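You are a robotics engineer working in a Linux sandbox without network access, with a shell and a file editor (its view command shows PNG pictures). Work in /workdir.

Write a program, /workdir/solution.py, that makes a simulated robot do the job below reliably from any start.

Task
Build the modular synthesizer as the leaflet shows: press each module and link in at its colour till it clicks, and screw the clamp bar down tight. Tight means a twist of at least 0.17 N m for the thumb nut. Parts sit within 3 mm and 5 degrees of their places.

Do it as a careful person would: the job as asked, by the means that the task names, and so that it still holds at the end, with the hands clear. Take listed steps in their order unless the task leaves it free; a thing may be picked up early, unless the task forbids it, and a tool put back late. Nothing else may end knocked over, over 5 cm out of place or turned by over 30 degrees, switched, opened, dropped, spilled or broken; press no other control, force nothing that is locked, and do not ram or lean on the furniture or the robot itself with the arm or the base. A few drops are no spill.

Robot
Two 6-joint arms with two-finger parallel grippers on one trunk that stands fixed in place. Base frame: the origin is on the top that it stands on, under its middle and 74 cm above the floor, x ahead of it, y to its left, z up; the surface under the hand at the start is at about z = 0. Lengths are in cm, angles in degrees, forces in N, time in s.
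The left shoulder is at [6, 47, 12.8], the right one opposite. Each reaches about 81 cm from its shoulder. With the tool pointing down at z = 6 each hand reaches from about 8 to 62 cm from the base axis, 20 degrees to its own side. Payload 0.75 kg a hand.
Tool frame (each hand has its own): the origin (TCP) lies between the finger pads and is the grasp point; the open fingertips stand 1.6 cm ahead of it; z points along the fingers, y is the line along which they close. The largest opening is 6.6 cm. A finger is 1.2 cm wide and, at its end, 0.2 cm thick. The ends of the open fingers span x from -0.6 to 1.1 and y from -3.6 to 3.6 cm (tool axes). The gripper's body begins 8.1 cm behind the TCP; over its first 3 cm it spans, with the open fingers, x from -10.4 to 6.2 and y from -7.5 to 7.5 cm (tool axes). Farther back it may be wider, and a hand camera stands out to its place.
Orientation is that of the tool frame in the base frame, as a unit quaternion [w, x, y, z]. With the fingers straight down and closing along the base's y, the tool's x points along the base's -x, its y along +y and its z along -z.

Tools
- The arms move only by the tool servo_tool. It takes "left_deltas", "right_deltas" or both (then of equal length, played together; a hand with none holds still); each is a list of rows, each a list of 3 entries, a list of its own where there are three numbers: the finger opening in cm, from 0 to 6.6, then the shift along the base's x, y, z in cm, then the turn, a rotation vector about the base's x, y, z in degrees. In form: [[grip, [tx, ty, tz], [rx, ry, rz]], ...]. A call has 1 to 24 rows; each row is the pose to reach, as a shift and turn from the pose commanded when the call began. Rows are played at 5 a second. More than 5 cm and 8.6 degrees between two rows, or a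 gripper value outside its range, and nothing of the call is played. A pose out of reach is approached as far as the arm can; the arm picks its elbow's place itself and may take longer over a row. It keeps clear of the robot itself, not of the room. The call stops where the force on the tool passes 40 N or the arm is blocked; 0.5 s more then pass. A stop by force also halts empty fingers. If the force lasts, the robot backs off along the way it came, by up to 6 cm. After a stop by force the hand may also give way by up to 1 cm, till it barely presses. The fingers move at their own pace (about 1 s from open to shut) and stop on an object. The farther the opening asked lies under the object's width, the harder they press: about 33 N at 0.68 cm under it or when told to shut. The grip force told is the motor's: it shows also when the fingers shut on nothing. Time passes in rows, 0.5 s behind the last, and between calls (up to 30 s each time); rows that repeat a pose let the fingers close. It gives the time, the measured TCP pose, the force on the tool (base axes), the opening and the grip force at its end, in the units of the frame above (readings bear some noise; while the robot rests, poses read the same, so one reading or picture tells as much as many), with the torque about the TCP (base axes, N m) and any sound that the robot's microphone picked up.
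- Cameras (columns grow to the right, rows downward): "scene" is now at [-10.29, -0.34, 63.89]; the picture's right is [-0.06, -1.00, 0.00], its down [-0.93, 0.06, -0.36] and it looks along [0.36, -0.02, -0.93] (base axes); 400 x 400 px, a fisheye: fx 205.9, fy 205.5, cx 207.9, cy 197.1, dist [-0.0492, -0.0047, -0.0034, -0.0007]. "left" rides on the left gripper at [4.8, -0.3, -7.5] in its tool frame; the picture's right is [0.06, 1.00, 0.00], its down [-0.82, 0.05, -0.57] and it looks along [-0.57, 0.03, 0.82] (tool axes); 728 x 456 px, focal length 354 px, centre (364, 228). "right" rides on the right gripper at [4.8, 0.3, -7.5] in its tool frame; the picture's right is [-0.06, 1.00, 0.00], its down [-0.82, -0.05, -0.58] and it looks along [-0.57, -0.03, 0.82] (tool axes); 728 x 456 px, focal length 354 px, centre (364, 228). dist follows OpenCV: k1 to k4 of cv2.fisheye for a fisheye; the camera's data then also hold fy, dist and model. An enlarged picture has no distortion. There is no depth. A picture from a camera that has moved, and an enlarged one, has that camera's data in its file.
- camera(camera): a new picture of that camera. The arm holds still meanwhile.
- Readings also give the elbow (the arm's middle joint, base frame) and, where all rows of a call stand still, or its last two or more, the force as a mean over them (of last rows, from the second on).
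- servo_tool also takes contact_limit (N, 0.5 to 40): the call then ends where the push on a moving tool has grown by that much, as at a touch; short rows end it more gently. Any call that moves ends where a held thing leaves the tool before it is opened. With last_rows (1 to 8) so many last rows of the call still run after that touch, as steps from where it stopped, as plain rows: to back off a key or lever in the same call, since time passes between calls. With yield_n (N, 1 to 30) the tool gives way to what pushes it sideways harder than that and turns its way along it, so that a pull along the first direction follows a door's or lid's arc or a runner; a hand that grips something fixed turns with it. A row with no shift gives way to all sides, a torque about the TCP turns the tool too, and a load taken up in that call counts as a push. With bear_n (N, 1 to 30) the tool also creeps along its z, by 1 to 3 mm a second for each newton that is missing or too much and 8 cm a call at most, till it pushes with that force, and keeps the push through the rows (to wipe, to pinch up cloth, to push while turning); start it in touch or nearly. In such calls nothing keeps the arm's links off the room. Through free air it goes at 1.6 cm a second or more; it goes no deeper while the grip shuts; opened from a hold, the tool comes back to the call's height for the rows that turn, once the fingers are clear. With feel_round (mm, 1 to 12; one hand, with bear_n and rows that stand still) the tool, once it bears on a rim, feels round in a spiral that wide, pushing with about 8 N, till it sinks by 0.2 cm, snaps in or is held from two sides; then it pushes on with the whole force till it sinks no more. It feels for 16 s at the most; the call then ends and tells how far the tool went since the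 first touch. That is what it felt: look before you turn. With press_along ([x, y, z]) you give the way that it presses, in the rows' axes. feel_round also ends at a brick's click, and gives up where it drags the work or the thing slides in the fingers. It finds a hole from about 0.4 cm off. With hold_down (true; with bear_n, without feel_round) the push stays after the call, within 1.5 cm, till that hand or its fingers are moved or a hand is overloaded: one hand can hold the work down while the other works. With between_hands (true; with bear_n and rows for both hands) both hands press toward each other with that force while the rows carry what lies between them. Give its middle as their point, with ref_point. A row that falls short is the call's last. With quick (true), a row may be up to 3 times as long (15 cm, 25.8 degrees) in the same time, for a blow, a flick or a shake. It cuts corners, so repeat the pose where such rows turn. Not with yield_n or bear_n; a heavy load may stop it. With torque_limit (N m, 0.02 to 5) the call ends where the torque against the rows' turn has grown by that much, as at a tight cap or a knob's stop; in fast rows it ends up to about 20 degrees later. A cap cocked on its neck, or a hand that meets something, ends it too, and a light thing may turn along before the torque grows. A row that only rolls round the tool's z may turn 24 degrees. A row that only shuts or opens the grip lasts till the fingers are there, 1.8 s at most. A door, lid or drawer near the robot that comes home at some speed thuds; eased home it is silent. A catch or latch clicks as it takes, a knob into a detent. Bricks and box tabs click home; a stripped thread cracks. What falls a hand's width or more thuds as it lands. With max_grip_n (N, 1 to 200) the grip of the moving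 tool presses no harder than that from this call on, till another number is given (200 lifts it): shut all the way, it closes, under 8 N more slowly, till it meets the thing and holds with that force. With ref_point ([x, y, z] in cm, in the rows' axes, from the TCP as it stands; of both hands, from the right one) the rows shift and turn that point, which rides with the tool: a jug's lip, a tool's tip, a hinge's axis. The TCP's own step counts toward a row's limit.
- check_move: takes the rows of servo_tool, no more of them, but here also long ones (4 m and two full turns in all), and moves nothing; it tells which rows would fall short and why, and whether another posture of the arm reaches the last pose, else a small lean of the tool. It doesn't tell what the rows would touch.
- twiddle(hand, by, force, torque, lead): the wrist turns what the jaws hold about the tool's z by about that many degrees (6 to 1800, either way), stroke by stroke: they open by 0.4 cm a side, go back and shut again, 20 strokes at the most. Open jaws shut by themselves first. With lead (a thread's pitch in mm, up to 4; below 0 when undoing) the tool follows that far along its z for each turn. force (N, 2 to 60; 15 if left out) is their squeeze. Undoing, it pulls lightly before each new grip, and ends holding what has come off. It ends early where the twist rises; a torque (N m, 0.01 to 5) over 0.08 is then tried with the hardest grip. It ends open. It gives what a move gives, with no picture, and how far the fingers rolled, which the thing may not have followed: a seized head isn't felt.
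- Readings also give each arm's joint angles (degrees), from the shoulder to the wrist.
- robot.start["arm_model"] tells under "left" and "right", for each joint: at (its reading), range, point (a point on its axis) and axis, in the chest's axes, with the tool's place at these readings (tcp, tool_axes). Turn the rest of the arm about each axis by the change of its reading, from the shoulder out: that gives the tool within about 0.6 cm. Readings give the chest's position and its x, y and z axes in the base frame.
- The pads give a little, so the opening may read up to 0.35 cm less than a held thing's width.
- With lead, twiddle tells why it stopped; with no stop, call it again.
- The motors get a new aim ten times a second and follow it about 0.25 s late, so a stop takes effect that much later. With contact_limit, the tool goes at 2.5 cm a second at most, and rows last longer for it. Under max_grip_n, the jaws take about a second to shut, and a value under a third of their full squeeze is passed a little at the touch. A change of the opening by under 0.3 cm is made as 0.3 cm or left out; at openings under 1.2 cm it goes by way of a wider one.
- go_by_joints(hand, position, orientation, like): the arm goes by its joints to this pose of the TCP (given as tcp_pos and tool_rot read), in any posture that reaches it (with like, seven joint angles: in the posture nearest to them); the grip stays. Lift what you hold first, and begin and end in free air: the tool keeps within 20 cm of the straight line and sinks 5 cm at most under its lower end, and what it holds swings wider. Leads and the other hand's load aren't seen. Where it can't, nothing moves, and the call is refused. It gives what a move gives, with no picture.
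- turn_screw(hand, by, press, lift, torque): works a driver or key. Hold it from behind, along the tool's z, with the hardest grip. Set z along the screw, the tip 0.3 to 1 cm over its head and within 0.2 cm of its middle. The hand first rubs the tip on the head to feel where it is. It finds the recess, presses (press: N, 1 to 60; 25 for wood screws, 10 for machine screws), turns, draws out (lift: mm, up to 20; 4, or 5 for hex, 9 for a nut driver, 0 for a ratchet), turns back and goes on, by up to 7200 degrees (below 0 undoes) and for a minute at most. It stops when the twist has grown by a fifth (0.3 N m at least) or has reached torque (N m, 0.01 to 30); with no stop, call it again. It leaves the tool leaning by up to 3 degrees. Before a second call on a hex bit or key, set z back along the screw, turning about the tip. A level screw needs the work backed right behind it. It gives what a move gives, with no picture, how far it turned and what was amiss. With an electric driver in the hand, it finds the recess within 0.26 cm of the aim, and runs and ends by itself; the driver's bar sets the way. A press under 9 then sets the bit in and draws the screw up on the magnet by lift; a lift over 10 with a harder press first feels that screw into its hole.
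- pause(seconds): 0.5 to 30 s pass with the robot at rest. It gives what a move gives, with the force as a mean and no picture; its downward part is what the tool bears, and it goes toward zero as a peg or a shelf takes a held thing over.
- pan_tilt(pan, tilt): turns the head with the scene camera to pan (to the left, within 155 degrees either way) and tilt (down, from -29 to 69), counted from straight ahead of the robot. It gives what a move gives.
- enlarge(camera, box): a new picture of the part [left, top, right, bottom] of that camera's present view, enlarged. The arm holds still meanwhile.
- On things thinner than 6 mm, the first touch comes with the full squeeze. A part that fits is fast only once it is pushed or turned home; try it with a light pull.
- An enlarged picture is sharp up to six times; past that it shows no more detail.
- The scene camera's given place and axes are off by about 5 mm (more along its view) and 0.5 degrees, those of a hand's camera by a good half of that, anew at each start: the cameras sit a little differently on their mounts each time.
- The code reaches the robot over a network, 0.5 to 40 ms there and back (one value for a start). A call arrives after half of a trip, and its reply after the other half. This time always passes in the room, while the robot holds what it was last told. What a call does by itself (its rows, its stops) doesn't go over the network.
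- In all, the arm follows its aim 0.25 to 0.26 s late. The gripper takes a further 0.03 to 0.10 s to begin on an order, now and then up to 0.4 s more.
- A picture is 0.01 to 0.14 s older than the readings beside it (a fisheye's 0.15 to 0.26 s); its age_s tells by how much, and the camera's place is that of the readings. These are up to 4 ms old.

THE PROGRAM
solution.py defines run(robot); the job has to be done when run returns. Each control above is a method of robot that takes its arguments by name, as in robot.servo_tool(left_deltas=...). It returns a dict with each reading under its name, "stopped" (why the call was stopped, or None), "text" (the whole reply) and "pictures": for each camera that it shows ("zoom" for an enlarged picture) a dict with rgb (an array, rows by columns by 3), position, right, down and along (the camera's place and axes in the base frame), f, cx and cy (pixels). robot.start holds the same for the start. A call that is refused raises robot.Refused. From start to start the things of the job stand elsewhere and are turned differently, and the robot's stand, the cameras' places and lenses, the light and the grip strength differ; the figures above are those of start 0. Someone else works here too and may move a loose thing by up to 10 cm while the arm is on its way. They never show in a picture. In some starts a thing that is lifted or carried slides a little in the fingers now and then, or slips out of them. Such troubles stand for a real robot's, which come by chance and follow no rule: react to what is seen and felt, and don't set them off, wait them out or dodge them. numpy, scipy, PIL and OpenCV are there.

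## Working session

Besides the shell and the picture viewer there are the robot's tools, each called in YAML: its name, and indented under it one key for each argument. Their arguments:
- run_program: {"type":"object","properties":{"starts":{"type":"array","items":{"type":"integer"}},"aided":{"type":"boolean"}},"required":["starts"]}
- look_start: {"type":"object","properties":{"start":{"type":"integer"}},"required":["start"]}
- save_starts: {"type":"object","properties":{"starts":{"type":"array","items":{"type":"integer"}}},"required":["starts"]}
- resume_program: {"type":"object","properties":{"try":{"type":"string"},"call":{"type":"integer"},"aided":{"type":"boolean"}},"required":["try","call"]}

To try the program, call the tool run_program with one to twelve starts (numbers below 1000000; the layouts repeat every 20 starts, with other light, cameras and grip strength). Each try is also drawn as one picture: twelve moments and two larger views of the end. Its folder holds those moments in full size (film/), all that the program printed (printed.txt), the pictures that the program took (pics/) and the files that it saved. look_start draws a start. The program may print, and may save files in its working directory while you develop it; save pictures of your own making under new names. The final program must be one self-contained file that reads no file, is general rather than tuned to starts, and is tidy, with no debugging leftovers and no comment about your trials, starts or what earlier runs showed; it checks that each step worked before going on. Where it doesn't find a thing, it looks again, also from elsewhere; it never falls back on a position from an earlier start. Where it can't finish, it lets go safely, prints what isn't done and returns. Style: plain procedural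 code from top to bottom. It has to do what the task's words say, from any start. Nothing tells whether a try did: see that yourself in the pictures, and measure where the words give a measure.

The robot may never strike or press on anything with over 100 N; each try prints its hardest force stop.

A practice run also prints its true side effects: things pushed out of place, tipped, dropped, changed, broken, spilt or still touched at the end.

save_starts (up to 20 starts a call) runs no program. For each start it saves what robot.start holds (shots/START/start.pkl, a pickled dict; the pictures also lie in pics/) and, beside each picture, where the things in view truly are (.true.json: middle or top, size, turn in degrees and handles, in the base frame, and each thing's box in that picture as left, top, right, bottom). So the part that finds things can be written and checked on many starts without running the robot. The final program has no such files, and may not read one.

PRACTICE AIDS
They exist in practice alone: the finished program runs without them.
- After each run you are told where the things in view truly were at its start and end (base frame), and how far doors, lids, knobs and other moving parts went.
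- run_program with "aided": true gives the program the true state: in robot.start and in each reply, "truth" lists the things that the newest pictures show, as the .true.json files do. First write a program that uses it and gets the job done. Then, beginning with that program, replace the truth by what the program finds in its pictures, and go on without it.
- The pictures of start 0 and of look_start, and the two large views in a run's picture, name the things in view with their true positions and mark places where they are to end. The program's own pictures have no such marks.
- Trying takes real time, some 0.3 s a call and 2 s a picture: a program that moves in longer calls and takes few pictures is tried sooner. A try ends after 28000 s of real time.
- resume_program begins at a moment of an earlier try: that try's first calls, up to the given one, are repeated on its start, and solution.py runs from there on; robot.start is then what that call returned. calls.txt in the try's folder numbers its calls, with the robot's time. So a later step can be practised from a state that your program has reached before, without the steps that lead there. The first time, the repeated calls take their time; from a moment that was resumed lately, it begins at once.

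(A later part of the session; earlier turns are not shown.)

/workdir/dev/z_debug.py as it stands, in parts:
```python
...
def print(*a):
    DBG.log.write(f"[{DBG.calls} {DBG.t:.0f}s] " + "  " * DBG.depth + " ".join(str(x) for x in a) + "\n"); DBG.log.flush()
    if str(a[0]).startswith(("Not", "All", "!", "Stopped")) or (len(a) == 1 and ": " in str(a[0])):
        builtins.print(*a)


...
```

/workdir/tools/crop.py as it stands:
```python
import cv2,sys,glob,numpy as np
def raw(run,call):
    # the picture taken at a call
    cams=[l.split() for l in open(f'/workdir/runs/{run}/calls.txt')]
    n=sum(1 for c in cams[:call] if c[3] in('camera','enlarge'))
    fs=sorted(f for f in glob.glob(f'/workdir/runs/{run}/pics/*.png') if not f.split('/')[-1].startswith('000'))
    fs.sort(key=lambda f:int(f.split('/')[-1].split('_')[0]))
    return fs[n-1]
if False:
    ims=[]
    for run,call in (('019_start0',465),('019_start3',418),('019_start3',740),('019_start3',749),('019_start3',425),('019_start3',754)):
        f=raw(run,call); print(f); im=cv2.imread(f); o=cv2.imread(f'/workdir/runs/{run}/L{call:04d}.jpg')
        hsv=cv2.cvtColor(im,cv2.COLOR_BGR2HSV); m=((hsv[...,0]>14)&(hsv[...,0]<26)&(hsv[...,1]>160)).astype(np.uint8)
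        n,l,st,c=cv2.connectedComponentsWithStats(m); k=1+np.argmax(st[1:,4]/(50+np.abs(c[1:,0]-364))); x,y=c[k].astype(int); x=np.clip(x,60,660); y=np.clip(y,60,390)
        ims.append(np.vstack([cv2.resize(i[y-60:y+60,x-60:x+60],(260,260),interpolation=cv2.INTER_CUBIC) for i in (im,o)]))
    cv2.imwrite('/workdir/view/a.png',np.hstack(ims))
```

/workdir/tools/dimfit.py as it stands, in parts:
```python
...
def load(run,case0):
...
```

```bash
cd /workdir; cat dev/a2_parts.py dev/h2_fasten.py
```

```text
# ---------------------------------------------------------------- the kit

# The leaflet's order, which is also that of the bays, with the colours of each module's two jacks and its knobs' places.
MODULES = {"orange": (("black", "red"), (0,)), "purple": (("red", "yellow"), (-0.9, 0.9)),
           "white": (("yellow", "blue"), (0,)), "pink": (("blue", "black"), (-0.9, 0.9))}
LINKS = ("blue", "yellow", "red")
BOARD_TOP, CASE_TOP, PANEL, BODY, JACK_TOP, JACK_ROW, PITCH = 1.1, 4.2, 0.3, 3.4, 1.1, -4.7, 3.7
STUD_X, STUD_Y, STUD_TOP, BAR_HEIGHT, PIN = 9.0, 5.7, 2.55, 0.9, 0.8


def module_solids(colour):
    """Origin: the middle of the panel's underside; the jacks lie toward -y."""
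    solids = [(colour, block(both(1.8), both(6.4), (0, PANEL))),
              ("tin", np.concatenate([block(both(1.62), both(4.8), (0.4 - BODY, 0)),
                                      block(both(1.22), both(4.58), (-BODY,))])),
              ("black", block(both(0.59), both(1.49), (1.2, 2.6), 0.1))]
    jacks, knobs = MODULES[colour]
    for side, jack in zip((-1, 1), jacks):
        solids += [(jack, lathe(0.9 * side, JACK_ROW, (0.58, PANEL), (0.58, JACK_TOP))),
                   ("any", block(both(0.47), both(0.2, 1.18 * side), (PANEL, 1.2)))]
    return solids + [("black", lathe(x, 3.4, (0.54, PANEL), (0.54, JACK_TOP))) for x in knobs]


def case_solids():
    """Origin: the middle of its top; the colour labels lie toward -y."""
    solids = [("black", block(both(7.5), (-7, -4.9), (-3.9, 0))), ("black", block(both(7.5), (4.9, 7), (-3.9, 0))),
              ("black", block(both(7.5), both(4.9), (-3.9, -3.42))), ("green", block(both(7.5), both(2.5), (-3.42, -BODY)))]
    for side in (-1, 1):
        solids += [("wood", block((7.5 * side, 10.3 * side), both(7), (-3.9, 0), 0.09)),
                   ("steel", lathe(STUD_X * side, STUD_Y, (0.29, 0), (0.29, 2.2), (0.12, STUD_TOP), sides=12)),
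                   ("steel", lathe(STUD_X * side, STUD_Y, (0.56, 0), (0.56, PANEL)))]
    for bay, colour in enumerate(MODULES):
        x = (bay - 1.5) * PITCH
        solids += [(colour, block(both(1.52, x), (-6.95, -5.02), (0, 0.01))),
                   (colour, block(both(1.52, x), (-7.01, -7), (-1.3, -0.28))),
                   ("brass", block(both(0.41, x), both(1.5), (-BODY, -3.39)))]
    solids.append(("hidden", block(both(9.5), both(6.2), (-CASE_TOP, -3.9))))
    return solids + [("hidden", block(both(0.15, k * PITCH), both(4.9), (-BODY, -0.05))) for k in range(-2, 3)]


def link_solids(colour):
    """Origin: between the roots of the pins, which point down."""
    pins = [("brass", lathe(x, 0, (0.08, -PIN), (0.2, 0.2 - PIN), (0.2, 0), sides=8)) for x in both(0.95)]
    return [(colour, block(both(1.5), both(0.6), (0, 1.8), 0.15))] + pins


def nut_solids():
    """Origin: the middle of its underside."""
    return [("brass", lathe(0, 0, (1.26, 0.5), (1.26, 1.5), (1.2, 1.55))), ("brass", lathe(0, 0, (0.74, 0), (0.74, 0.5))),
            *(("hole", lathe(0, 0, (r, z - 0.005), (r, z + 0.005), sides=12)) for r, z in ((0.4, 0), (0.3, 1.55)))]


def bar_solids():
    """Origin: the middle of its underside."""
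    holes = [("hole", lathe(x, 0, (0.4, z - 0.005), (0.4, z + 0.005))) for x in both(STUD_X) for z in (0, BAR_HEIGHT)]
    return [("steel", block(both(10.08), both(0.7), (0, BAR_HEIGHT)))] + holes


def board_solids():
    """Origin: the middle of its underside. It bears three pairs of sockets and two rests for the bar."""
    sockets = [("white", lathe(x + side, -8.5, (0.59, BOARD_TOP), (0.59, 1.9))) for x in (-27, -20.5, -14) for side in both(0.95)]
    rests = [("white", block(both(0.4, x), both(0.95, -10), (BOARD_TOP, 1.9))) for x in (15.5, 25.5)]
    return [("green", block(both(32.76), both(12.26), (BOARD_TOP - 0.01, BOARD_TOP))),
            ("table", block(both(33), both(12.5), (0, BOARD_TOP - 0.01)))] + sockets + rests


def leaflet_solids():
    """A tent of card; origin: the middle of its footprint."""
    return [("white", np.concatenate([block(both(21), both(9.65), (0,)), block(both(21), both(0.1), (26.5,))]))]


def stand_solids():
    """The robot's own mast and the feet of its arms, in the base frame."""
    mast = np.concatenate([lathe(0, 0, (3.6, 0), sides=8), lathe(-11, 0, (4.5, 50), sides=8)])
    solids = [lathe(0, 0, (5.4, 0), (5.4, 1), (4, 7), sides=12), mast]
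    for y in both(47):
        solids += [lathe(6, y, (11, 0), (11, 1.2), sides=12), lathe(6, y, (8, 0), (7.5, 17), sides=12)]
    return [("hidden", corners) for corners in solids]


def finger_solids(sections, width, colour="hidden"):
    """Both fingers at this opening, in the tool frame, from sections given as (z, range of x, range of y)."""
    corners = np.concatenate([block(x, np.add(y, width / 2), (z,)) for z, x, y in sections])
    return [(colour, corners * [1, side, 1]) for side in (-1, 1)]


# A finger's bulk, what it may hide from its camera, and its tip as that camera sees it.
FINGER = ((1.6, (-0.3, 0.9), (0, 0.25)), (-5.0, (-2.4, 3.0), (0.2, 2.5)), (-8.1, (-3.0, 3.1), (0.3, 3.2)))
FINGER_SHADE = ((1.75, (-0.35, 1.1), (-0.1, 0.4)), (-4.6, (-2.6, 3.2), (0.1, 2.8)), (-6.6, (-3.1, 3.3), (0.1, 2.9)))
FINGER_TIP = ((1.6, (-0.15, 0.87), (0.03, 0.1)), (-1.5, (-1.78, 1.36), (0.62, 2.02)))
HAND_BODY = [("hidden", corners) for corners in (
    block(both(3.5), both(7.5), (-11, -8.1), 0.6), block(both(3.2), both(3), (-23, -11), 0.6),
    block((-10.5, -3), both(2.3), (-14, -8.1), 0.5), block((3, 6.2), both(1.6), (-10.5, -7.2), 0.5))]

# How a part rests on a level surface, and how many of these ways, from the first on, are usual.
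RESTS = {
    "case": [np.eye(4)],
    "module": [np.eye(4), turn(y=86.5), turn(y=-86.5)],
    "link": [turn(x=90), np.eye(4), turn(x=180), turn(y=90)],
    "nut": [np.eye(4), turn(x=180), turn(x=90), turn(x=44)],
    "bar": [np.eye(4), turn(x=90)],
}
USUAL = {"case": 1, "module": 3, "link": 2, "nut": 2, "bar": 1}
MIDDLES = {"case": (0, 0, -2), "module": (0, 0, -0.4), "link": (0, 0, 0.7), "nut": (0, 0, 0.9), "bar": (0, 0, 0.45)}

# Turns that leave a part looking the same.
ALIKE = {
    "case": [np.eye(4)],
    "module": [np.eye(4)],
    "link": [np.eye(4), turn(z=180)],
    "nut": [turn(z=yaw) for yaw in range(0, 360, 15)],
    "bar": [turn(z=yaw) @ flip for yaw in (0, 180) for flip in (np.eye(4), shift(z=BAR_HEIGHT) @ turn(x=180))],
}
# Turns that leave a part looking much the same, but the wrong way round.
END_FOR_END = {"module": turn(z=180), "nut": shift(z=2.05) @ turn(x=180)}


def new_thing(name, kind, solids, pose=None):
    thing = SimpleNamespace(name=name, kind=kind, solids=solids, shape=shape(solids), pose=pose, seat=None, fitted=False,
                            was_home=False, match=0.0, sighted=0, likeness=0.0)
    if kind in MIDDLES:
        thing.span = size(thing.shape.high - thing.shape.low)
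        thing.skin = cloud(solids, np.clip(thing.span / 16, 0.3, 0.9))
    return thing


def middle(thing):
    return apply(thing.pose, MIDDLES[thing.kind])


def resting(thing, rest, yaw, spot):
    """The pose of a part that rests this way with its middle over a spot of a level surface."""
    pose = turn(z=yaw) @ rest @ shift(*np.negative(MIDDLES[thing.kind]))
    return shift(spot[0], spot[1], spot[2] - apply(pose, thing.shape.corners)[:, 2].min()) @ pose

# ---------------------------------------------------------------- pressing and screwing

THREAD, LEAD = 0.58, 0.1  # how far a nut has to go down its stud, and how far it goes in a turn
TIGHT, AIMED_TWIST, RESISTING = 0.17, 0.25, 0.07  # N m


def confirm(world, arm, part):
    """Make sure by a look that a part sits in its seat."""
    part.pose = seat = world.case.pose @ part.seat
    look(world, arm, part)
    if part.sighted < 10:
        look_at(world, middle(part), 16, focus=part)
    if part.match < 0.4 or size(gap(seat, part.pose)[:3]) > 0.45 or angle(seat[:3, 2], part.pose[:3, 2]) > 5:
        raise Mishap("it doesn't sit right")


def press(world, part):
    """Push a part home with the shut fingertips, harder and harder till it clicks."""
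    top, options = apply(shift(z=LET_GO[part.kind]) @ part.seat, (0, 0, part.shape.high[2])), []
    for arm, yaw in itertools.product(world.arms, range(0, 360, 90)):
        place = shift(*top) @ turn(z=yaw) @ DOWN @ shift(-0.3, 0, -1.6)
        tool = world.case.pose @ place
        spare = room(standing(world, part), arm, tool, hand_skin(0))
        cost = max(strain(joints_for(arm, shift(z=z) @ tool), 2) for z in (0, 3)) + size(arm.pose[:3, 3] - tool[:3, 3]) / 100
        options.append((cost + (spare < 0.1) * (5 - spare), arm, place))
    cost, arm, place = min(options, key=lambda entry: entry[0])
    if not np.isfinite(cost):
        raise Mishap("neither hand can stand over it")
    call_up(world, arm)
    fingers(world, arm, 0)
    travel(world, arm, shift(z=3.0) @ world.case.pose @ place)
    home_in(world, arm, world.case, lambda: shift(z=2.0) @ world.case.pose @ place)
    sight(world, arm, part)
    tool = world.case.pose @ place
    settle(world, arm, shift(z=1.3) @ tool)
    lower(world, arm, tool, 1.3, -LET_GO[part.kind] - 0.5)
    for force in range(9, 33 if part.was_home else 46, 3):
        if world.clicked or arm.pose[2, 3] < tool[2, 3] - LET_GO[part.kind] - 0.6 or bear_down(world, arm, tool, force):
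            break
    straight(world, arm, shift(z=2.0) @ tool)
    if not (world.clicked or part.was_home):
        raise Mishap("it didn't click")
    confirm(world, arm, part)


def turning_range(world, arm, tool):
    """The widest span of the last joint's angle over which the hand stands clear at a nut."""
    things, skin, now = [t for t in standing(world) if t.kind != "nut"], hand_skin(3.5), joints_for(arm, tool)[5]
    angles = np.arange(LOW[5] + 4, HIGH[5] - 4, 10)
    clear = [room(things, arm, tool @ turn(z=roll - now), skin) > 0 for roll in angles]
    runs = [[roll for roll, _ in run] for free, run in itertools.groupby(zip(angles, clear), lambda entry: entry[1]) if free]
    widest = max(runs, key=len, default=[])
    if len(widest) < 5:
        raise Mishap("there is no room to turn it")
    return widest[0], widest[-1]


def roll_to(world, arm, roll):
    """Turn the last joint alone."""
    path = np.linspace(arm.aim, np.append(arm.aim[:5], roll), int(abs(roll - arm.aim[5]) / 7) + 2)[1:]
    if play(world, arm, path, touching=True):
        raise Mishap("the wrist was stopped")


def stroke(world, part, last):
    """Turn the held nut on till the wrist is at its last angle or the nut stands; tells the hardest twist that it took.

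    The twist is what the wrist's torque has beyond its usual value, which is the joint's own friction.
    Fingers that slip on a tight nut roll off it sideways.
    """
    arm, twists, free = part.arm, [0.0], part.arm.pose[:2, 3]
    slacken(world, arm)
    while arm.aim[5] < last - 1 and np.mean(twists[-2:]) < AIMED_TWIST and sum(twist > RESISTING for twist in twists) < 10:
        step = min(4 if max(twists[-3:]) > RESISTING else 18, last - arm.aim[5])
        roll_to(world, arm, arm.aim[5] + step)
        part.turned += step
        part.torques.append(arm.torque[2])
        twists.append(arm.torque[2] - np.median(part.torques[:30]))
        if max(twists) < RESISTING:
            free = arm.pose[:2, 3]
        if not holding(arm) or (max(twists) > 1.5 * RESISTING and size(arm.pose[:2, 3] - free) > 0.45):
            break
    return max(np.convolve(twists, (0.5, 0.5)))


def start_thread(world, part):
    """Give a nut that has just been set on its stud the first stroke."""
    arm = part.arm
    part.hold, part.turned, part.torques, arm.load = arm.hold, 0.0, [], None
    stroke(world, part, turning_range(world, arm, arm.pose)[1])


def screw(world, part):
    """Run a nut down its stud, stroke by stroke, till it takes more than the twist that is asked for."""
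    def tool(roll):
        part.pose = world.case.pose @ part.seat @ shift(z=max(THREAD - LEAD * part.turned / 360, 0))
        pose = part.pose @ part.hold.pose
        return pose @ turn(z=roll - joints_for(arm, pose)[5])

    arm, twists, opening = part.arm, [], part.hold.width + SIDE_ROOM
    first, last = turning_range(world, arm, tool(0))
    call_up(world, arm)
    arm.hold = part.hold
    fingers(world, arm, opening)
    travel(world, arm, shift(z=STAND_OFF) @ tool(first))
    renew_command(world, arm)
    home_in(world, arm, world.case, lambda: shift(z=2) @ tool(first))
    settle(world, arm, tool(first))
    for _ in range(int(3200 / (last - first))):
        home_in(world, arm, world.case, lambda: tool(first))
        fingers(world, arm, 0, touching=True)
        if not holding(arm):
            raise Mishap("the fingers missed it")
        twists.append(stroke(world, part, last))
        if twists[-1] >= AIMED_TWIST or sum(twist > TIGHT for twist in twists) > 2:
            break
        fingers(world, arm, opening, touching=True)
        roll_to(world, arm, first)
        arm.aim = arm.joints
    let_go(world, arm)
    if max(twists) < TIGHT:
        raise Mishap("it doesn't get tight")
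    confirm(world, arm, part)
```

```bash
cd /workdir; cat dev/z_debug.py; cat tools/vis.py; cat /tmp/t4.py
```

```text
# ================================================================ DEV ONLY
import time, traceback, pickle, builtins, functools
np.set_printoptions(precision=2, suppress=True, linewidth=200)
DBG = SimpleNamespace(calls=0, log=None, truth={}, world=None, t=0, depth=0, looks=0, shown=[])


def print(*a):
    DBG.log.write(f"[{DBG.calls} {DBG.t:.0f}s] " + "  " * DBG.depth + " ".join(str(x) for x in a) + "\n"); DBG.log.flush()
    if str(a[0]).startswith(("Not", "All", "!", "Stopped")) or (len(a) == 1 and ": " in str(a[0])):
        builtins.print(*a)


class Spy:
    def __init__(self, robot):
        self.r, self.start, self.Refused = robot, robot.start, robot.Refused

    def __getattr__(self, name):
        def call(**k):
            o = getattr(self.r, name)(**k)
            DBG.grip = max(o.get("left_grip_force", 0), o.get("right_grip_force", 0))
            DBG.calls += 1; DBG.t = o.get("time_s", DBG.t)
            for t in o.get("truth") or []:
                DBG.truth.setdefault(t["name"], {})
            if o.get("truth"):
                for n in {t["name"] for t in o["truth"]}:
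                    DBG.truth[n] = [t for t in o["truth"] if t["name"] == n]
            odd = [l for l in o.get("text", "").split("\n") if not l.startswith(("left_", "right_", "time_s", "chest", "head pan", "truth"))]
            DBG.odd = [l for l in odd if l.strip() and 'joints allow' not in l] if name == "servo_tool" else ""
            if name not in ("camera", "enlarge") and (o.get("stopped") or name == "twiddle" or any(w in o.get("text", "") for w in ("heard", "felt", "sank"))):
                print("   reply", name, [l for l in odd if "joints allow" not in l])
            return o
        return call


def truth_note(thing):
    key = {"case": "synthesizer case"}.get(thing.name, "nut" if thing.kind == "nut" else thing.name.split()[0] + (" shorting" if thing.kind == "link" else " "))
    found = [t for n, ts in DBG.truth.items() if key in n for t in ts]
    if not found or thing.kind not in MIDDLES:
        return ""
    t = min(found, key=lambda t: size(middle(thing) - t["centre"]))
    return f"err {middle(thing) - t['centre']} tilt {angle(thing.pose[:3, 2], UP):.0f}/{t['tilt']}"


def overlay(view, things, name):
    im = view.rgb.clip(0, 255).astype(np.uint8)
    for u in outline(view, things, [t for t in things if t.kind in MIDDLES or t.kind == "board"], 4).pixels:
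        x, y = np.round(u).astype(int); im[y, x] = (0, 255, 255); im[min(y + 1, len(im) - 1), x] = (0, 255, 255)
    cv2.putText(im, name, (4, 16), cv2.FONT_HERSHEY_SIMPLEX, 0.55, (255, 255, 0), 2)
    cv2.imwrite(name + ".jpg", im[..., ::-1], [cv2.IMWRITE_JPEG_QUALITY, 90])


def traced(name, after=None):
    f = globals()[name]
    def g(*a, **k):
        if not after:
            print(name, *[getattr(x, "name", "") for x in a]); DBG.depth += 1
        try:
            r = f(*a, **k)
        except Mishap as e:
            if not after: print("MISHAP", e)
            raise
        finally:
            if not after: DBG.depth -= 1
        if after: after(r, *a, **k)
        return r
    globals()[name] = g


def after_look(view, world, arm, *a, **k):
    riders, view.riders = view.riders, view.riders[:1]
    things = standing(world) + [arm.load] * bool(arm.load)
    overlay(view, things, f"L{DBG.calls:04d}")
    view.riders = riders
    with open("states.pkl", "ab") as f:
        pickle.dump(dict(call=DBG.calls, arm=arm.name, pose=arm.pose, mount=arm.mount, width=arm.width, tint=arm.tint, errors=[a.errors for a in world.arms], joints=[a.joints for a in world.arms],
                         load=arm.load and arm.load.name, board=world.board.pose, leaflet=world.leaflet.pose, clutter=[c.solids for c in world.clutter], parts={p.name: (p.pose, p.fitted) for p in world.parts}), f)
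    print("look", arm.name, view.good, "err", arm.errors, "|", "; ".join(f"{t.name} {t.sighted}/{t.match:.2f}" + (" " + truth_note(t) if DBG.truth else "") for t in things if t.kind in MIDDLES and t.sighted >= 12),
          *(("| carried", gap(inverse(arm.hold.pose), arm.carried), f"w {arm.width} like {arm.load.likeness:.2f}") if arm.load else ()))


def after_plan(m, world, part, *a, **k):
    print("plan", m and " > ".join(f"{x.arm.name[0]} w{x.hold.width} l{x.hold.lean} ({angle(-(x.start @ x.hold.pose)[:3, 2], UP):.0f}/{angle(-(x.end @ x.hold.pose)[:3, 2], UP):.0f}) from {x.start[:3, 3]} t{angle(x.start[:3, 2], UP):.0f} to {x.end[:3, 3]}" for x in m))


for name in "get_bearings survey carry locate inspect pick insert set_down put_back press screw fit_part recover in_seat confirm".split():
    if name in globals(): traced(name)
traced("look", after_look); traced("plan", after_plan)
traced("find_mount", lambda r, w, a: print("mount", a.name, r, a.mount[:3, 3]))
traced("connect", lambda w, r: setattr(DBG, "world", w))
traced("find_part", lambda r, w, v, p, *a: print("find", p.name, r, r and (middle(p), round(angle(p.pose[:3, 2], UP)), truth_note(p))))
traced("hunt", lambda r, w, v, p, *a: v.body is w.head or print("hunt", p.name, round(r), middle(p), "tilt", round(angle(p.pose[:3, 2], UP)), f"{p.sighted}/{p.match:.2f}/{p.likeness:.2f}"))
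traced("settle", lambda r, w, a, g, *x, **k: off_by(a, g) > 0.12 and print("settle left", gap(a.pose, g), a.force))
traced("lower", lambda r, w, a, tool, *x: print("LOWER", a.load and a.load.name, round(r, 2), gap(tool, a.pose)[:2], "F", a.force[2]))
traced("stroke", lambda r, w, p, last: print("STROKE", round(p.turned), round(r, 2), "idle", round(np.median(p.torques[:30]), 3), np.array(p.torques[-6:]) if r > 0.07 else "", "w", p.arm.width, "grip", DBG.grip, "case", w.case.pose[:2, 3], round(heading(w.case.pose[:3, 0]), 1)))
traced("turning_range", lambda r, w, a, t: print("range", a.name, r))
traced("bear_down", lambda r, w, a, t, f: (w.clicked or r) and print("PRESS", f, gap(t, a.pose)[:3], a.force, w.clicked))
traced("favour", lambda r, v, t, p, *a: print("favour", p.name, round(r, 2)))
traced("relief", lambda r, v, p: print("relief", round(r, 2)))
real_develop = develop


def develop(*a):
    DBG.view = real_develop(*a)
    return DBG.view


def after_head(r, world, arm):
    hand = SimpleNamespace(shape=shape(HAND_BODY + finger_solids(FINGER_SHADE, arm.width)), pose=arm.pose, kind="hand")
    overlay(DBG.view, standing(world) + [arm.load, hand], f"H{DBG.calls:04d}")
    print("HEAD", arm.load.name, r[:2], f"{arm.load.sighted}/{arm.load.match:.2f} case {world.case.sighted}/{world.case.match:.2f}", *((truth_note(arm.load), truth_note(world.case)) if DBG.truth else ()))


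traced("misjudged", after_head)
traced("survey", lambda v, w, *a: cv2.imwrite(f"S{DBG.calls:04d}.jpg", v.rgb.clip(0, 255).astype(np.uint8)[..., ::-1]))
real_play = play


def play(world, arm, path, *a, **k):
    before = arm.joints
    r = real_play(world, arm, path, *a, **k)
    DBG.moves.write(f"[{DBG.calls}] {arm.name[0]} n{len(path)} q {arm.joints} want {path[-1] - before} left {path[-1] - arm.joints} = {gap(forward(arm, arm.joints), forward(arm, path[-1]))} F {arm.force} w {arm.width} {r or ''} {DBG.odd}\n"); DBG.moves.flush()
    return r


real_run = run


def run(robot):
    DBG.log, DBG.moves = open("log.txt", "w"), open("moves.txt", "w"); t0 = time.process_time()
    try:
        real_run(Spy(robot))
    except Exception:
        print("!", ''.join(l for l in traceback.format_exc().splitlines(True) if l.startswith(('  File','<run','Val','Typ','Ind','Key','Att','Nam','Ref','num','Zer')) and ', in g' not in l).replace('File "solution.py", line','')[-500:])
    print("! calls", DBG.calls, "cpu", round(time.process_time() - t0))
import os; os.environ['OMP_NUM_THREADS']='1'; os.environ['OPENBLAS_NUM_THREADS']='1'
import pickle,sys,json,time,copy,glob
sys.path.insert(0,'/workdir/tools')
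from mont import mont
for f in ['/workdir/dev/a_geom.py','/workdir/dev/a2_parts.py']+sorted(glob.glob('/workdir/dev/[b-y]*_*.py')): exec(open(f).read())
np.set_printoptions(precision=2,suppress=True,linewidth=160)
def cam_pose(p): return camera_pose(p)
def read_pose(o,h):
    q=o[h+'_tool_rot']; T=np.eye(4); T[:3,:3]=Rotation.from_quat([*q[1:],q[0]]).as_matrix(); T[:3,3]=o[h+'_tcp_pos']; return T
def load_pic(f):
    p=json.load(open(f[:-4]+'.json')); p['rgb']=cv2.imread(f)[...,::-1].copy(); return p
def mkview(p,body=None,mount=np.eye(4),tint=np.ones(3)):
    return develop(p,body or SimpleNamespace(pose=cam_pose(p)),mount,tint)
def draw(view,things,wanted=None,scale=1,spacing=4):
    o=outline(view,things,wanted or things,spacing)
    im=cv2.resize(view.rgb.clip(0,255).astype(np.uint8),None,fx=scale,fy=scale,interpolation=cv2.INTER_CUBIC)
    for u in o.pixels:
        x,y=np.round((u+.5)*scale-.5).astype(int); im[y,x]=(0,255,255); im[min(y+1,len(im)-1),x]=(0,255,255)
    return im
def mkworld(s=0):
    return connect(SimpleNamespace(start=pickle.load(open(f'/workdir/shots/{s}/start.pkl','rb'))))
def truth_of(L,name):
    key={'case':'synthesizer case','board':'board','leaflet':'leaflet'}.get(name,'nut' if 'nut' in name else name.split()[0]+(' shorting' if 'link' in name else ' '))
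    return list({tuple(t['centre']):t for l in L for t in (l.get('truth') or []) if key in t['name']}.values())
from crop import raw
def state(run,call,pic=True):
    """world and view as they were after the look at this call"""
    w=mkworld(int(run.split('start')[1])%20); f=open(f'/workdir/runs/{run}/states.pkl','rb')
    while True:
        s=pickle.load(f)
        if s['call']>=call: break
    w.board.pose,w.leaflet.pose=s['board'],s['leaflet']; w.clutter=[new_thing('heap','heap',c,np.eye(4)) for c in s['clutter']]
    for a,e,j in zip(w.arms,s['errors'],s['joints']): a.errors=e; a.joints=a.aim=j; a.pose=pose_at(a,j)
    arm=w.arms[s['arm']=='right']; arm.mount,arm.width,arm.tint=s['mount'],s['width'],s['tint']
    for p in w.parts:
        p.pose,fitted=s['parts'][p.name]
        if fitted: mark(w,p,True)
        if p.name==s['load']: arm.load=p; arm.carried=inverse(arm.pose)@p.pose
    v=develop(load_pic(raw(run,s['call'])),arm,arm.mount,arm.tint); v.riders=[(shape(finger_solids(FINGER_SHADE,arm.width)),np.eye(4))]
    return w,arm,v
exec(open('/workdir/tools/vis.py').read())
import re
print(len(FINGER_SKIN))
def show(m): print("plan", m and " > ".join(f"{x.arm.name[0]} w{x.hold.width} l{x.hold.lean} c{x.hold.cost:.1f} ({angle(-(x.start @ x.hold.pose)[:3, 2], UP):.0f}/{angle(-(x.end @ x.hold.pose)[:3, 2], UP):.0f}) t{angle(x.start[:3, 2], UP):.0f} to {x.end[:3, 3].round()}" for x in m))
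for run in sorted(glob.glob('/workdir/runs/020*')):
    run=run.split('/')[-1]; lines=open(f'/workdir/runs/{run}/log.txt').read().split('\n'); first=False
    for l in lines:
        if 'fit_part' in l: name=l.split('fit_part')[1].strip(); first='link' in name or ('nut' in name and run[-1] in '03')
        if ' plan ' in l and first:
            first=False; w,arm,v=state(run,int(l[1:].split()[0])); p=[p for p in w.parts if p.name==name][0]
            t=time.time(); m=plan(w,p,w.case.pose@shift(z=LET_GO[p.kind])@p.seat); print(run[4:],name,round(time.time()-t,1),end=' '); show(m)
```

```bash
cd /workdir; cat dev/f_look.py; cat dev/a_geom.py
```

```text
# ---------------------------------------------------------------- looking

# Spreads of an arm's errors: at the start, and by how much they change over a long move.
ERRORS_AT_START = np.array([1.2, 0.5, 0.6, 3.0, 1.3, 2.0, 0.7, 0.7, 0.3])
ERRORS_DRIFT = np.array([0.15, 0.15, 0.15, 0.4, 0.35, 0.3, 0.12, 0.12, 0.08])


def camera_pose(picture):
    pose = shift(*picture["position"])
    pose[:3, :3] = Rotation.from_matrix(np.column_stack([picture[axis] for axis in ("right", "down", "along")])).as_matrix()
    return pose


def enlarge_scene(world, point, half):
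    """An enlargement of the head camera's picture about a point."""
    lens = world.head.lens
    x, y, z = apply(inverse(world.head.pose), point)
    slant = np.arctan2(np.hypot(x, y), z)
    slant *= 1 + sum(k * slant ** (2 * n + 2) for n, k in enumerate(lens["dist"]))
    spot = unit(np.array([x, y])) * slant * (lens["f"], lens["fy"]) + (lens["cx"], lens["cy"])
    spot = np.clip(spot, half, np.array(lens["rgb"].shape[1::-1]) - half)
    return world.robot.enlarge(camera="scene", box=[*(spot - half).tolist(), *(spot + half).tolist()])["pictures"]["zoom"]


def aim_head(world, pan, tilt):
    take(world, world.robot.pan_tilt(pan=pan, tilt=tilt))
    take(world, world.robot.pause(seconds=0.5))
    world.head.lens = world.robot.camera(camera="scene")["pictures"]["scene"]
    world.head.pose = camera_pose(world.head.lens)


def survey(world, aside=24):
    """A view of the whole table from the head, with the hands out of the way."""
    for arm in world.arms:
        park(world, arm, aside)
    picture = stitch([enlarge_scene(world, (x, y, 0), 54) for x in (37, 13) for y in (31, -1, -33)])
    world.head.tint = colour_cast(picture["rgb"], world.head.tint)
    return develop(picture, world.head, np.eye(4), world.head.tint)


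def hand_view(world, arm):
    picture = take(world, world.robot.camera(camera=arm.name))["pictures"][arm.name]
    arm.tint = colour_cast(picture["rgb"], arm.tint)
    view = develop(picture, arm, arm.mount, arm.tint)
    view.riders = [(shape(finger_solids(FINGER_SHADE, arm.width)), np.eye(4))]
    return view


def find_mount(world, arm):
    """The open fingertips show where the camera truly sits on the hand."""
    roots = finger_solids(((-1.0, (-2, 2), (0.3, 2.2)), (-3.0, (-3, 2), (0.3, 3))), arm.width)
    tips = new_thing("fingers", "fingers", finger_solids(FINGER_TIP, arm.width, "hole") + roots, np.eye(4))
    view, camera = hand_view(world, arm), SimpleNamespace(pose=arm.mount)
    view.body, view.mount, view.riders = camera, np.eye(4), []
    changes = np.array([shift(*step) for step in itertools.product(np.arange(-1, 1.01, 0.12), repeat=3)])
    camera.pose = inverse(changes[rate(view, outline(view, [], [tips]), changes).argmax()]) @ camera.pose
    fit([view], [], [tips], [(camera, spreads(0.3, 0.3, 0.3, 0.3))], (8, 4, 3), [arm.mount])
    if tips.match > 0.7:
        arm.mount = camera.pose
    return tips.match > 0.7


def in_view(world, view):
    things = [thing for thing in standing(world) if thing.kind in MIDDLES or thing is world.board]
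    for thing in things:
        thing.sighted, thing.match = len(outline(view, standing(world), [thing]).owner), 0.0
    return [thing for thing in things if thing.sighted >= 12]


def register(world, arm, view, focus):
    """Fit the hand and the things in its view to each other, and learn the arm's errors from that."""
    way = np.abs(arm.joints - arm.looked_at).max()
    arm.doubt, arm.looked_at = arm.doubt + np.diag(ERRORS_DRIFT ** 2) * np.clip(way / 30, 0.15, 1), arm.joints
    effect = np.column_stack([jacobian(arm, arm.joints), np.eye(6)[:, :3]])
    doubt, expected, wanted = effect @ arm.doubt @ effect.T, arm.pose, in_view(world, view)
    if not wanted:
        return False
    before = [thing.pose for thing in wanted]
    swivel(view, standing(world), wanted, np.clip(2.5 * np.sqrt(np.trace(doubt[3:, 3:])), 1.8, 9))
    left = fit([view], standing(world), wanted, [(arm, doubt)] + [(thing, doubt_of(thing)) for thing in wanted],
               (12, 7, 4, 3), [expected] + before)[:6, :6]
    for thing, pose in zip(wanted, before):
        if thing.match < 0.35 or not (thing is focus or thing is world.case):
            thing.pose = pose
    good = sum(thing.sighted * thing.match for thing in wanted) > 0.35 * sum(thing.sighted for thing in wanted)
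    if good:
        gain, seen = arm.doubt @ effect.T @ np.linalg.inv(doubt), arm.pose
        for _ in range(2):
            arm.errors = arm.errors + gain @ gap(pose_at(arm, arm.joints), seen)
        arm.doubt = arm.doubt - gain @ (doubt - left) @ gain.T
    arm.pose = pose_at(arm, arm.joints)
    return good


def look(world, arm, focus=None):
    """Take a picture with a hand's camera and bring up to date how it holds its load, where it is and what it sees."""
    view, load = hand_view(world, arm), arm.load
    if load:
        axes = block_diag(arm.pose[:3, :3], arm.pose[:3, :3])
        doubt = axes @ np.diag(np.square([0.25, 0.1, 0.25, 2, 6, 2])) @ axes.T
        fit([view], standing(world), [load], [(load, doubt)], (14, 8, 4, 3))
        load.likeness = likeness(view, standing(world), load)
        arm.carried = inverse(arm.pose) @ load.pose
        view.riders.append((load.shape, arm.carried))
    view.good = register(world, arm, view, focus)
    if load:
        load.pose = arm.pose @ arm.carried
    return view


def misjudged(world, arm):
    """By how much the head camera sees the load lie aside of where its hand takes it to be, reckoned from the case."""
    load, case, head, believed = arm.load, world.case, SimpleNamespace(pose=world.head.pose), arm.load.pose
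    view = develop(enlarge_scene(world, (middle(load) + middle(case)) / 2, 40), head, np.eye(4), world.head.tint)
    things = standing(world) + [SimpleNamespace(shape=shape(HAND_BODY + finger_solids(FINGER_SHADE, arm.width)), pose=arm.pose)]
    fit([view], things + [load], [case], [(head, spreads(0.3, 0.3, 0.3, 0.3))], (12, 7, 4))
    if case.sighted > 150 and case.match < 0.25:
        raise Mishap("the case isn't where it was")
    fit([view], things, [case, load], [(head, spreads(0.1, 0.1, 0.1, 0.1)), (load, spreads(0.25, 0.04, 0.4, 0.5))], (9, 5, 3))
    miss, load.pose = gap(believed, load.pose)[:3] * (1, 1, 0), believed
    return miss * (load.sighted > 20 and load.match > 0.5 and case.sighted > 60 and case.match > 0.4)


def viewpoints(world, arm, point, distance):
    """Poses from which a hand's camera has a point in plain view, the easiest first."""
    sight = turn(y=-19)[:3, 2]
    poses = np.array([shift(*point) @ turn(z=yaw) @ turn(y=lean) @ DOWN @ shift(*-(arm.mount[:3, 3] + sight * distance))
                      for yaw in range(0, 360, 30) for lean in (-24, -10, 5, 20, 40)])
    joints, eyes = joints_for(arm, poses), (poses @ arm.mount)[:, :3, 3]
    slants = np.degrees(np.arccos(unit(eyes - point)[:, 2]))
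    costs = strain(joints, 5) + ((slants - 28) / 15) ** 2 + np.abs(joints - arm.joints).max(1) / 200
    things, skin = standing(world), hand_skin(OPEN)
    big = [thing for thing in things if thing.kind not in MIDDLES or size(middle(thing) - point) > 2]
    for index in np.argsort(costs)[:np.isfinite(costs).sum()]:
        if (cast(big, eyes[index], unit(point - eyes[index])[None])[0][0] > distance - 2
                and room(things, arm, poses[index], skin) > 0.8):
            yield poses[index]


def look_at(world, point, distance, skip=0, arms=None, focus=None):
    """Look at a point with the nearer hand that can; skip passes over the easiest viewpoints."""
    for arm in arms or sorted(world.arms, key=lambda arm: size(arm.shoulder - point)):
        poses = list(itertools.islice(viewpoints(world, arm, point, distance), skip + 1))
        if poses:
            call_up(world, arm)
            if arm.grip < OPEN:
                fingers(world, arm, OPEN)
            travel(world, arm, poses[-1])
            return look(world, arm, focus)
    raise Mishap("neither hand can get a view")


def inspect(world, part):
    """Take a close look at a loose part and settle how it lies; False if it isn't about where it was."""
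    spot, glimpsed = middle(part), False
    for attempt in range(4):
        view = look_at(world, spot, 13 + 0.7 * part.span, 4 * attempt, focus=part)
        plain = tell_ends(world, view, part)
        known = (merit(world, view, part), part.pose, part.sighted, part.match, part.likeness)
        if part.kind in ("link", "nut") or not seen_well(part):
            under = np.append(middle(part)[:2], apply(part.pose, part.shape.corners)[:, 2].min())
            if hunt(world, view, part, under, 0.8, askew(part)) < 1.05 * known[0] or not seen_well(part):
                _, part.pose, part.sighted, part.match, part.likeness = known
            plain = tell_ends(world, view, part)
        glimpsed |= seen_well(part)
        if (seen_well(part) and plain) or (attempt and not glimpsed):
            break
    return glimpsed


def review(world, view):
    """Find anew, in a view from the head, whatever isn't where it was last seen."""
    lost = []
    for part in world.parts:
        if part.fitted or any(arm.load is part for arm in world.arms):
            continue
        known = part.pose
        if known is not None:
            fit([view], standing(world), [part], [(part, doubt_of(part))])
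            merit(world, view, part)
            part.pose = known
        if known is None or (part.sighted >= 10 and part.match + part.likeness < 0.8):
            lost.append((part, known))
            part.pose = known if part is world.case else None
    for part, known in lost:
        if not find_part(world, view, part) and part is world.case:
            part.pose = known


def locate(world, part):
    """Find a loose part: where it was last seen, else anywhere on the table."""
    for aside in (None, 24, 4):
        if aside:
            part.pose = None
            review(world, survey(world, aside))
        if part.pose is not None and inspect(world, part):
            return
    part.pose = None
    raise Mishap("it can't be found")
import itertools
from types import SimpleNamespace

import cv2
import numpy as np
from scipy.linalg import block_diag
from scipy.spatial import ConvexHull
from scipy.spatial.transform import Rotation

# ---------------------------------------------------------------- poses (4 x 4, cm and degrees)

UP = np.array([0.0, 0.0, 1.0])


def turn(x=0.0, y=0.0, z=0.0):
    """Pose that turns by this rotation vector."""
    pose = np.eye(4)
    pose[:3, :3] = cv2.Rodrigues(np.radians([x, y, z]))[0]
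    return pose


def shift(x=0.0, y=0.0, z=0.0):
    pose = np.eye(4)
    pose[:3, 3] = x, y, z
    return pose


def inverse(pose):
    back = np.eye(4)
    back[:3, :3] = pose[:3, :3].T
    back[:3, 3] = -pose[:3, :3].T @ pose[:3, 3]
    return back


def apply(pose, points):
    return np.asarray(points, float) @ pose[:3, :3].T + pose[:3, 3]


def gap(start, goal):
    """Shift and rotation vector, in base axes, that lead from one pose to another."""
    spin = Rotation.from_matrix(goal[:3, :3] @ start[:3, :3].T).as_rotvec(degrees=True)
    return np.concatenate([goal[:3, 3] - start[:3, 3], spin])


def moved(pose, step):
    """The pose after a step as gap() gives it."""
    new = turn(*step[3:]) @ pose
    new[:3, 3] = pose[:3, 3] + step[:3]
    return new


def spreads(across, up, tilt, yaw):
    """Covariance of a pose from its spreads: sideways and upward, in tilt and in yaw."""
    return np.diag(np.square([across, across, up, tilt, tilt, yaw], dtype=float))


def size(vector):
    return float(np.linalg.norm(vector))


def unit(vectors):
    return vectors / np.maximum(np.linalg.norm(vectors, axis=-1, keepdims=True), 1e-9)


def heading(vector):
    return float(np.degrees(np.arctan2(vector[1], vector[0])))


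def angle(a, b):
    return float(np.degrees(np.arccos(np.clip(unit(a) @ unit(b), -1, 1))))


# ---------------------------------------------------------------- shapes made of convex solids

def block(x, y, z, bevel=0.0):
    """Corners of a box given by its three ranges."""
    corners = np.array(list(itertools.product(x, y, z)), float)
    if not bevel:
        return corners
    inward = np.sign(corners.mean(0) - corners) * bevel
    return np.concatenate([corners + inward * keep for keep in 1 - np.eye(3)])


def lathe(x, y, *rings, sides=20):
    """Corners of an upright round solid given by (radius, height) rings."""
    around = np.arange(sides) * 2 * np.pi / sides
    return np.concatenate([np.stack([x + r * np.cos(around), y + r * np.sin(around), np.full(sides, z)], 1)
                           for r, z in rings])


def both(half, middle=0.0):
    return middle - half, middle + half


def shape(solids):
    """Faces and edges of a list of (colour, corners)."""
    faces, ends, normals, owner, first = [], [], [], [], 0
    for index, (_, corners) in enumerate(solids):
        hull = ConvexHull(corners)
        faces.append(np.unique(hull.equations.round(6), axis=0))
        for a, k in itertools.product(range(len(hull.simplices)), range(3)):
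            b = hull.neighbors[a, k]
            if a < b and hull.equations[a, :3] @ hull.equations[b, :3] < 0.99999:
                ends.append(first + np.delete(hull.simplices[a], k))
                normals.append(hull.equations[[a, b], :3])
                owner.append(index)
        first += len(corners)
    corners = np.concatenate([c for _, c in solids])
    middles = np.array([c.mean(0) for _, c in solids])
    radii = np.array([np.linalg.norm(c - c.mean(0), axis=1).max() for _, c in solids])
    return SimpleNamespace(colours=[colour for colour, _ in solids], faces=faces, corners=corners, middles=middles,
                           radii=radii, ends=np.array(ends), normals=np.array(normals), owner=np.array(owner),
                           planes=np.concatenate(faces), firsts=np.cumsum([0] + [len(f) for f in faces[:-1]]),
                           low=corners.min(0), high=corners.max(0))


def cloud(solids, spacing):
    """Points all over the surface of a list of (colour, corners), the outermost corners among them."""
    points = []
    for _, corners in solids:
        for triangle in corners[ConvexHull(corners).simplices]:
            count = int(1.5 * np.linalg.norm(triangle - triangle[[1, 2, 0]], axis=1).max() / spacing) + 1
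            shares = [(i, j, count - i - j) for i in range(count + 1) for j in range(count + 1 - i)]
            points.append(np.array(shares) / count @ triangle)
    points = np.concatenate(points)
    points = points[np.argsort(-np.linalg.norm(points - points.mean(0), axis=1), kind="stable")]
    return points[np.unique(np.floor(points / spacing), axis=0, return_index=True)[1]]


def clearance(things, points, far=3.0):
    """Each point's distance from the nearest solid, negative inside one; distances end at far."""
    room = np.full(len(points), far)
    for thing in things:
        form, local = thing.shape, (points - thing.pose[:3, 3]) @ thing.pose[:3, :3]
        near = np.flatnonzero(((local > form.low - far) & (local < form.high + far)).all(1))
        if len(near):
            over = form.planes[:, :3] @ local[near].T + form.planes[:, 3:]
            room[near] = np.minimum(room[near], np.maximum.reduceat(over, form.firsts).min(0))
    return room


def cast(things, origin, rays):
    """For each unit ray: the distance to the nearest solid, its thing's index and its own."""
    depth = np.full(len(rays), np.inf)
    hit_thing, hit_solid = np.full(len(rays), -1), np.full(len(rays), -1)
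    for index, thing in enumerate(things):
        start, ways = apply(inverse(thing.pose), origin), rays @ thing.pose[:3, :3]
        to_middle = thing.shape.middles - start
        near = (to_middle ** 2).sum(1) - (ways @ to_middle.T) ** 2 < thing.shape.radii ** 2
        for solid in np.flatnonzero(near.any(0)):
            chosen, faces = np.flatnonzero(near[:, solid]), thing.shape.faces[solid]
            slope = ways[chosen] @ faces[:, :3].T
            reach = -(faces[:, :3] @ start + faces[:, 3]) / np.where(np.abs(slope) < 1e-9, 1e-9, slope)
            enter = np.where(slope <= -1e-9, reach, -np.inf).max(1)
            leave = np.where(slope > -1e-9, reach, np.inf).min(1)
            better = (enter < leave) & (enter > 0) & (enter < depth[chosen])
            chosen = chosen[better]
            depth[chosen], hit_thing[chosen], hit_solid[chosen] = enter[better], index, solid
    return depth, hit_thing, hit_solid
```

```bash
cd /workdir; grep -n "out of reach\|meet the robot" runs/021_start*/moves.txt | cut -c1-600 | head -10; grep -l "meet the robot" runs/*/moves.txt; grep -l "out of reach" runs/*/moves.txt; python3 - <<'E'
import pickle
s=pickle.load(open('shots/0/start.pkl','rb'))
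print(s.keys()); print(s['arm_model']['left'])
E
```

```text
runs/021_start0/moves.txt:1012:[1393] l n51 q [-62.77 -23.78 157.54 -48.71  28.42 -95.42] want [   8.54  -19.98   35.02  -38.96  -41.07 -248.99] left [  0.12  -0.63   2.07  -2.7   -2.7  -12.6 ] = [ 0.21  0.5  -0.51  0.94  7.13 13.98] F [ 2.6 -5.3 -3.2] w 4.0  ["left hand out of reach, approached as far as the arm can: row 1 (row 1: the arm would meet the robot's body; short by 0.3 cm and 5.0 degrees)"]
runs/021_start0/moves.txt:1013:[1395] l n5 q [-62.75 -23.78 157.57 -48.75  28.41 -95.36] want [ -1.47  -1.49   3.02  -3.27  -4.81 -12.65] left [ -1.49  -1.49   2.99  -3.23  -4.8  -12.71] = [ 0.01  0.53 -0.54  0.05  6.01 13.96] F [ 2.1 -5.7 -1.3] w 4.0  ["left hand out of reach, approached as far as the arm can: row 1 (row 1: the arm would meet the robot's body; short by 0.3 cm and 3.0 degrees)"]
runs/021_start0/moves.txt:1014:[1396] l n5 q [-62.75 -23.76 157.58 -48.8   28.39 -95.3 ] want [ -1.49  -1.49   2.99  -3.23  -4.8  -12.71] left [ -1.49  -1.51   2.98  -3.18  -4.78 -12.76] = [ 0.01  0.53 -0.53  0.05  6.01 13.96] F [ 2.3 -5.  -2.4] w 4.0  ["left hand out of reach, approached as far as the arm can: row 1 (row 1: the arm would meet the robot's body; short by 0.3 cm and 4.0 degrees)"]
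runs/021_start0/moves.txt:1015:[1397] l n5 q [-62.77 -23.81 157.62 -48.85  28.35 -95.34] want [ -1.49  -1.51   2.98  -3.18  -4.78 -12.76] left [ -1.47  -1.47   2.93  -3.14  -4.75 -12.72] = [ 0.02  0.52 -0.53  0.07  5.99 13.89] F [ 2.  -4.4 -2.7] w 4.0  ["left hand out of reach, approached as far as the arm can: row 1 (row 1: the arm would meet the robot's body; short by 0.4 cm and 4.0 degrees)"]
runs/021_start0/moves.txt:1016:[1398] l n5 q [-62.75 -23.8  157.65 -48.89  28.35 -95.28] want [ -1.47  -1.47   2.93  -3.14  -4.75 -12.72] left [ -1.49  -1.47   2.91  -3.1   -4.74 -12.78] = [ 0.02  0.51 -0.52  0.07  5.99 13.89] F [ 2.7 -4.5 -2. ] w 4.0  ["left hand out of reach, approached as far as the arm can: row 1 (row 1: the arm would meet the robot's body; short by 0.4 cm and 4.0 degrees)"]
runs/021_start0/moves.txt:1017:[1399] l n5 q [-62.67 -23.78 157.66 -48.95  28.37 -95.15] want [ -1.49  -1.47   2.91  -3.1   -4.74 -12.78] left [ -1.57  -1.49   2.9   -3.04  -4.76 -12.92] = [-0.    0.5  -0.51  0.07  5.99 13.89] F [ 2.9 -4.5 -2.4] w 4.0  ["left hand out of reach, approached as far as the arm can: row 1 (row 1: the arm would meet the robot's body; short by 0.4 cm and 4.0 degrees)"]
runs/021_start0/moves.txt:1018:[1400] l n5 q [-62.67 -23.78 157.66 -48.95  28.37 -95.15] want [ -1.57  -1.49   2.9   -3.04  -4.76 -12.92] left [ -1.57  -1.49   2.9   -3.04  -4.76 -12.92] = [-0.    0.5  -0.51  0.07  5.99 13.89] F [ 2.  -4.5 -2.2] w 4.0  ["left hand out of reach, approached as far as the arm can: row 1 (row 1: the arm would meet the robot's body; short by 0.5 cm and 4.0 degrees)"]
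runs/021_start0/moves.txt
runs/021_start0/moves.txt
dict_keys(['stopped', 'text', 'time_s', 'left_tcp_pos', 'left_tool_rot', 'left_contact_force', 'left_ft_torque', 'left_width', 'left_grip_force', 'left_joint angles', 'left_elbow', 'right_tcp_pos', 'right_tool_rot', 'right_contact_force', 'right_ft_torque', 'right_width', 'right_grip_force', 'right_joint angles', 'right_elbow', 'chest position', 'chest axes', 'head pan, tilt', 'pictures', 'arm_model'])
{'at': [27.84, -16.96, 0.0, 96.73, -0.01, 101.35, 27.75], 'range': [[-175.0, 175.0], [-104.0, 70.0], [0.0, 0.0], [2.0, 178.0], [-175.0, 175.0], [-105.0, 126.0], [-175.0, 175.0]], 'point': [[6.0, 47.0, -4.8], [6.0, 47.0, 0.0], [6.0, 47.0, 0.0], [3.3, 48.43, 30.44], [20.7, 39.23, 33.99], [29.41, 34.64, 35.76], [29.22, 34.74, 25.29]], 'axis': [[0.0, 0.0, -1.0], [0.467, 0.8842, 0.0], [0.0, 0.0, 0.0], [0.467, 0.8842, 0.0], [-0.8702, 0.4596, -0.1775], [0.467, 0.8843, 0.0002], [0.0173, -0.0093, 0.9998]], 'slides': [False, False, False, False, False, False, False], 'tcp': [29.07, 34.82, 15.79], 'tool_axes': [[-0.9999, 0.0007, 0.0165], [0.0009, 1.0, 0.0093], [-0.0165, 0.0093, -0.9998]]}
```

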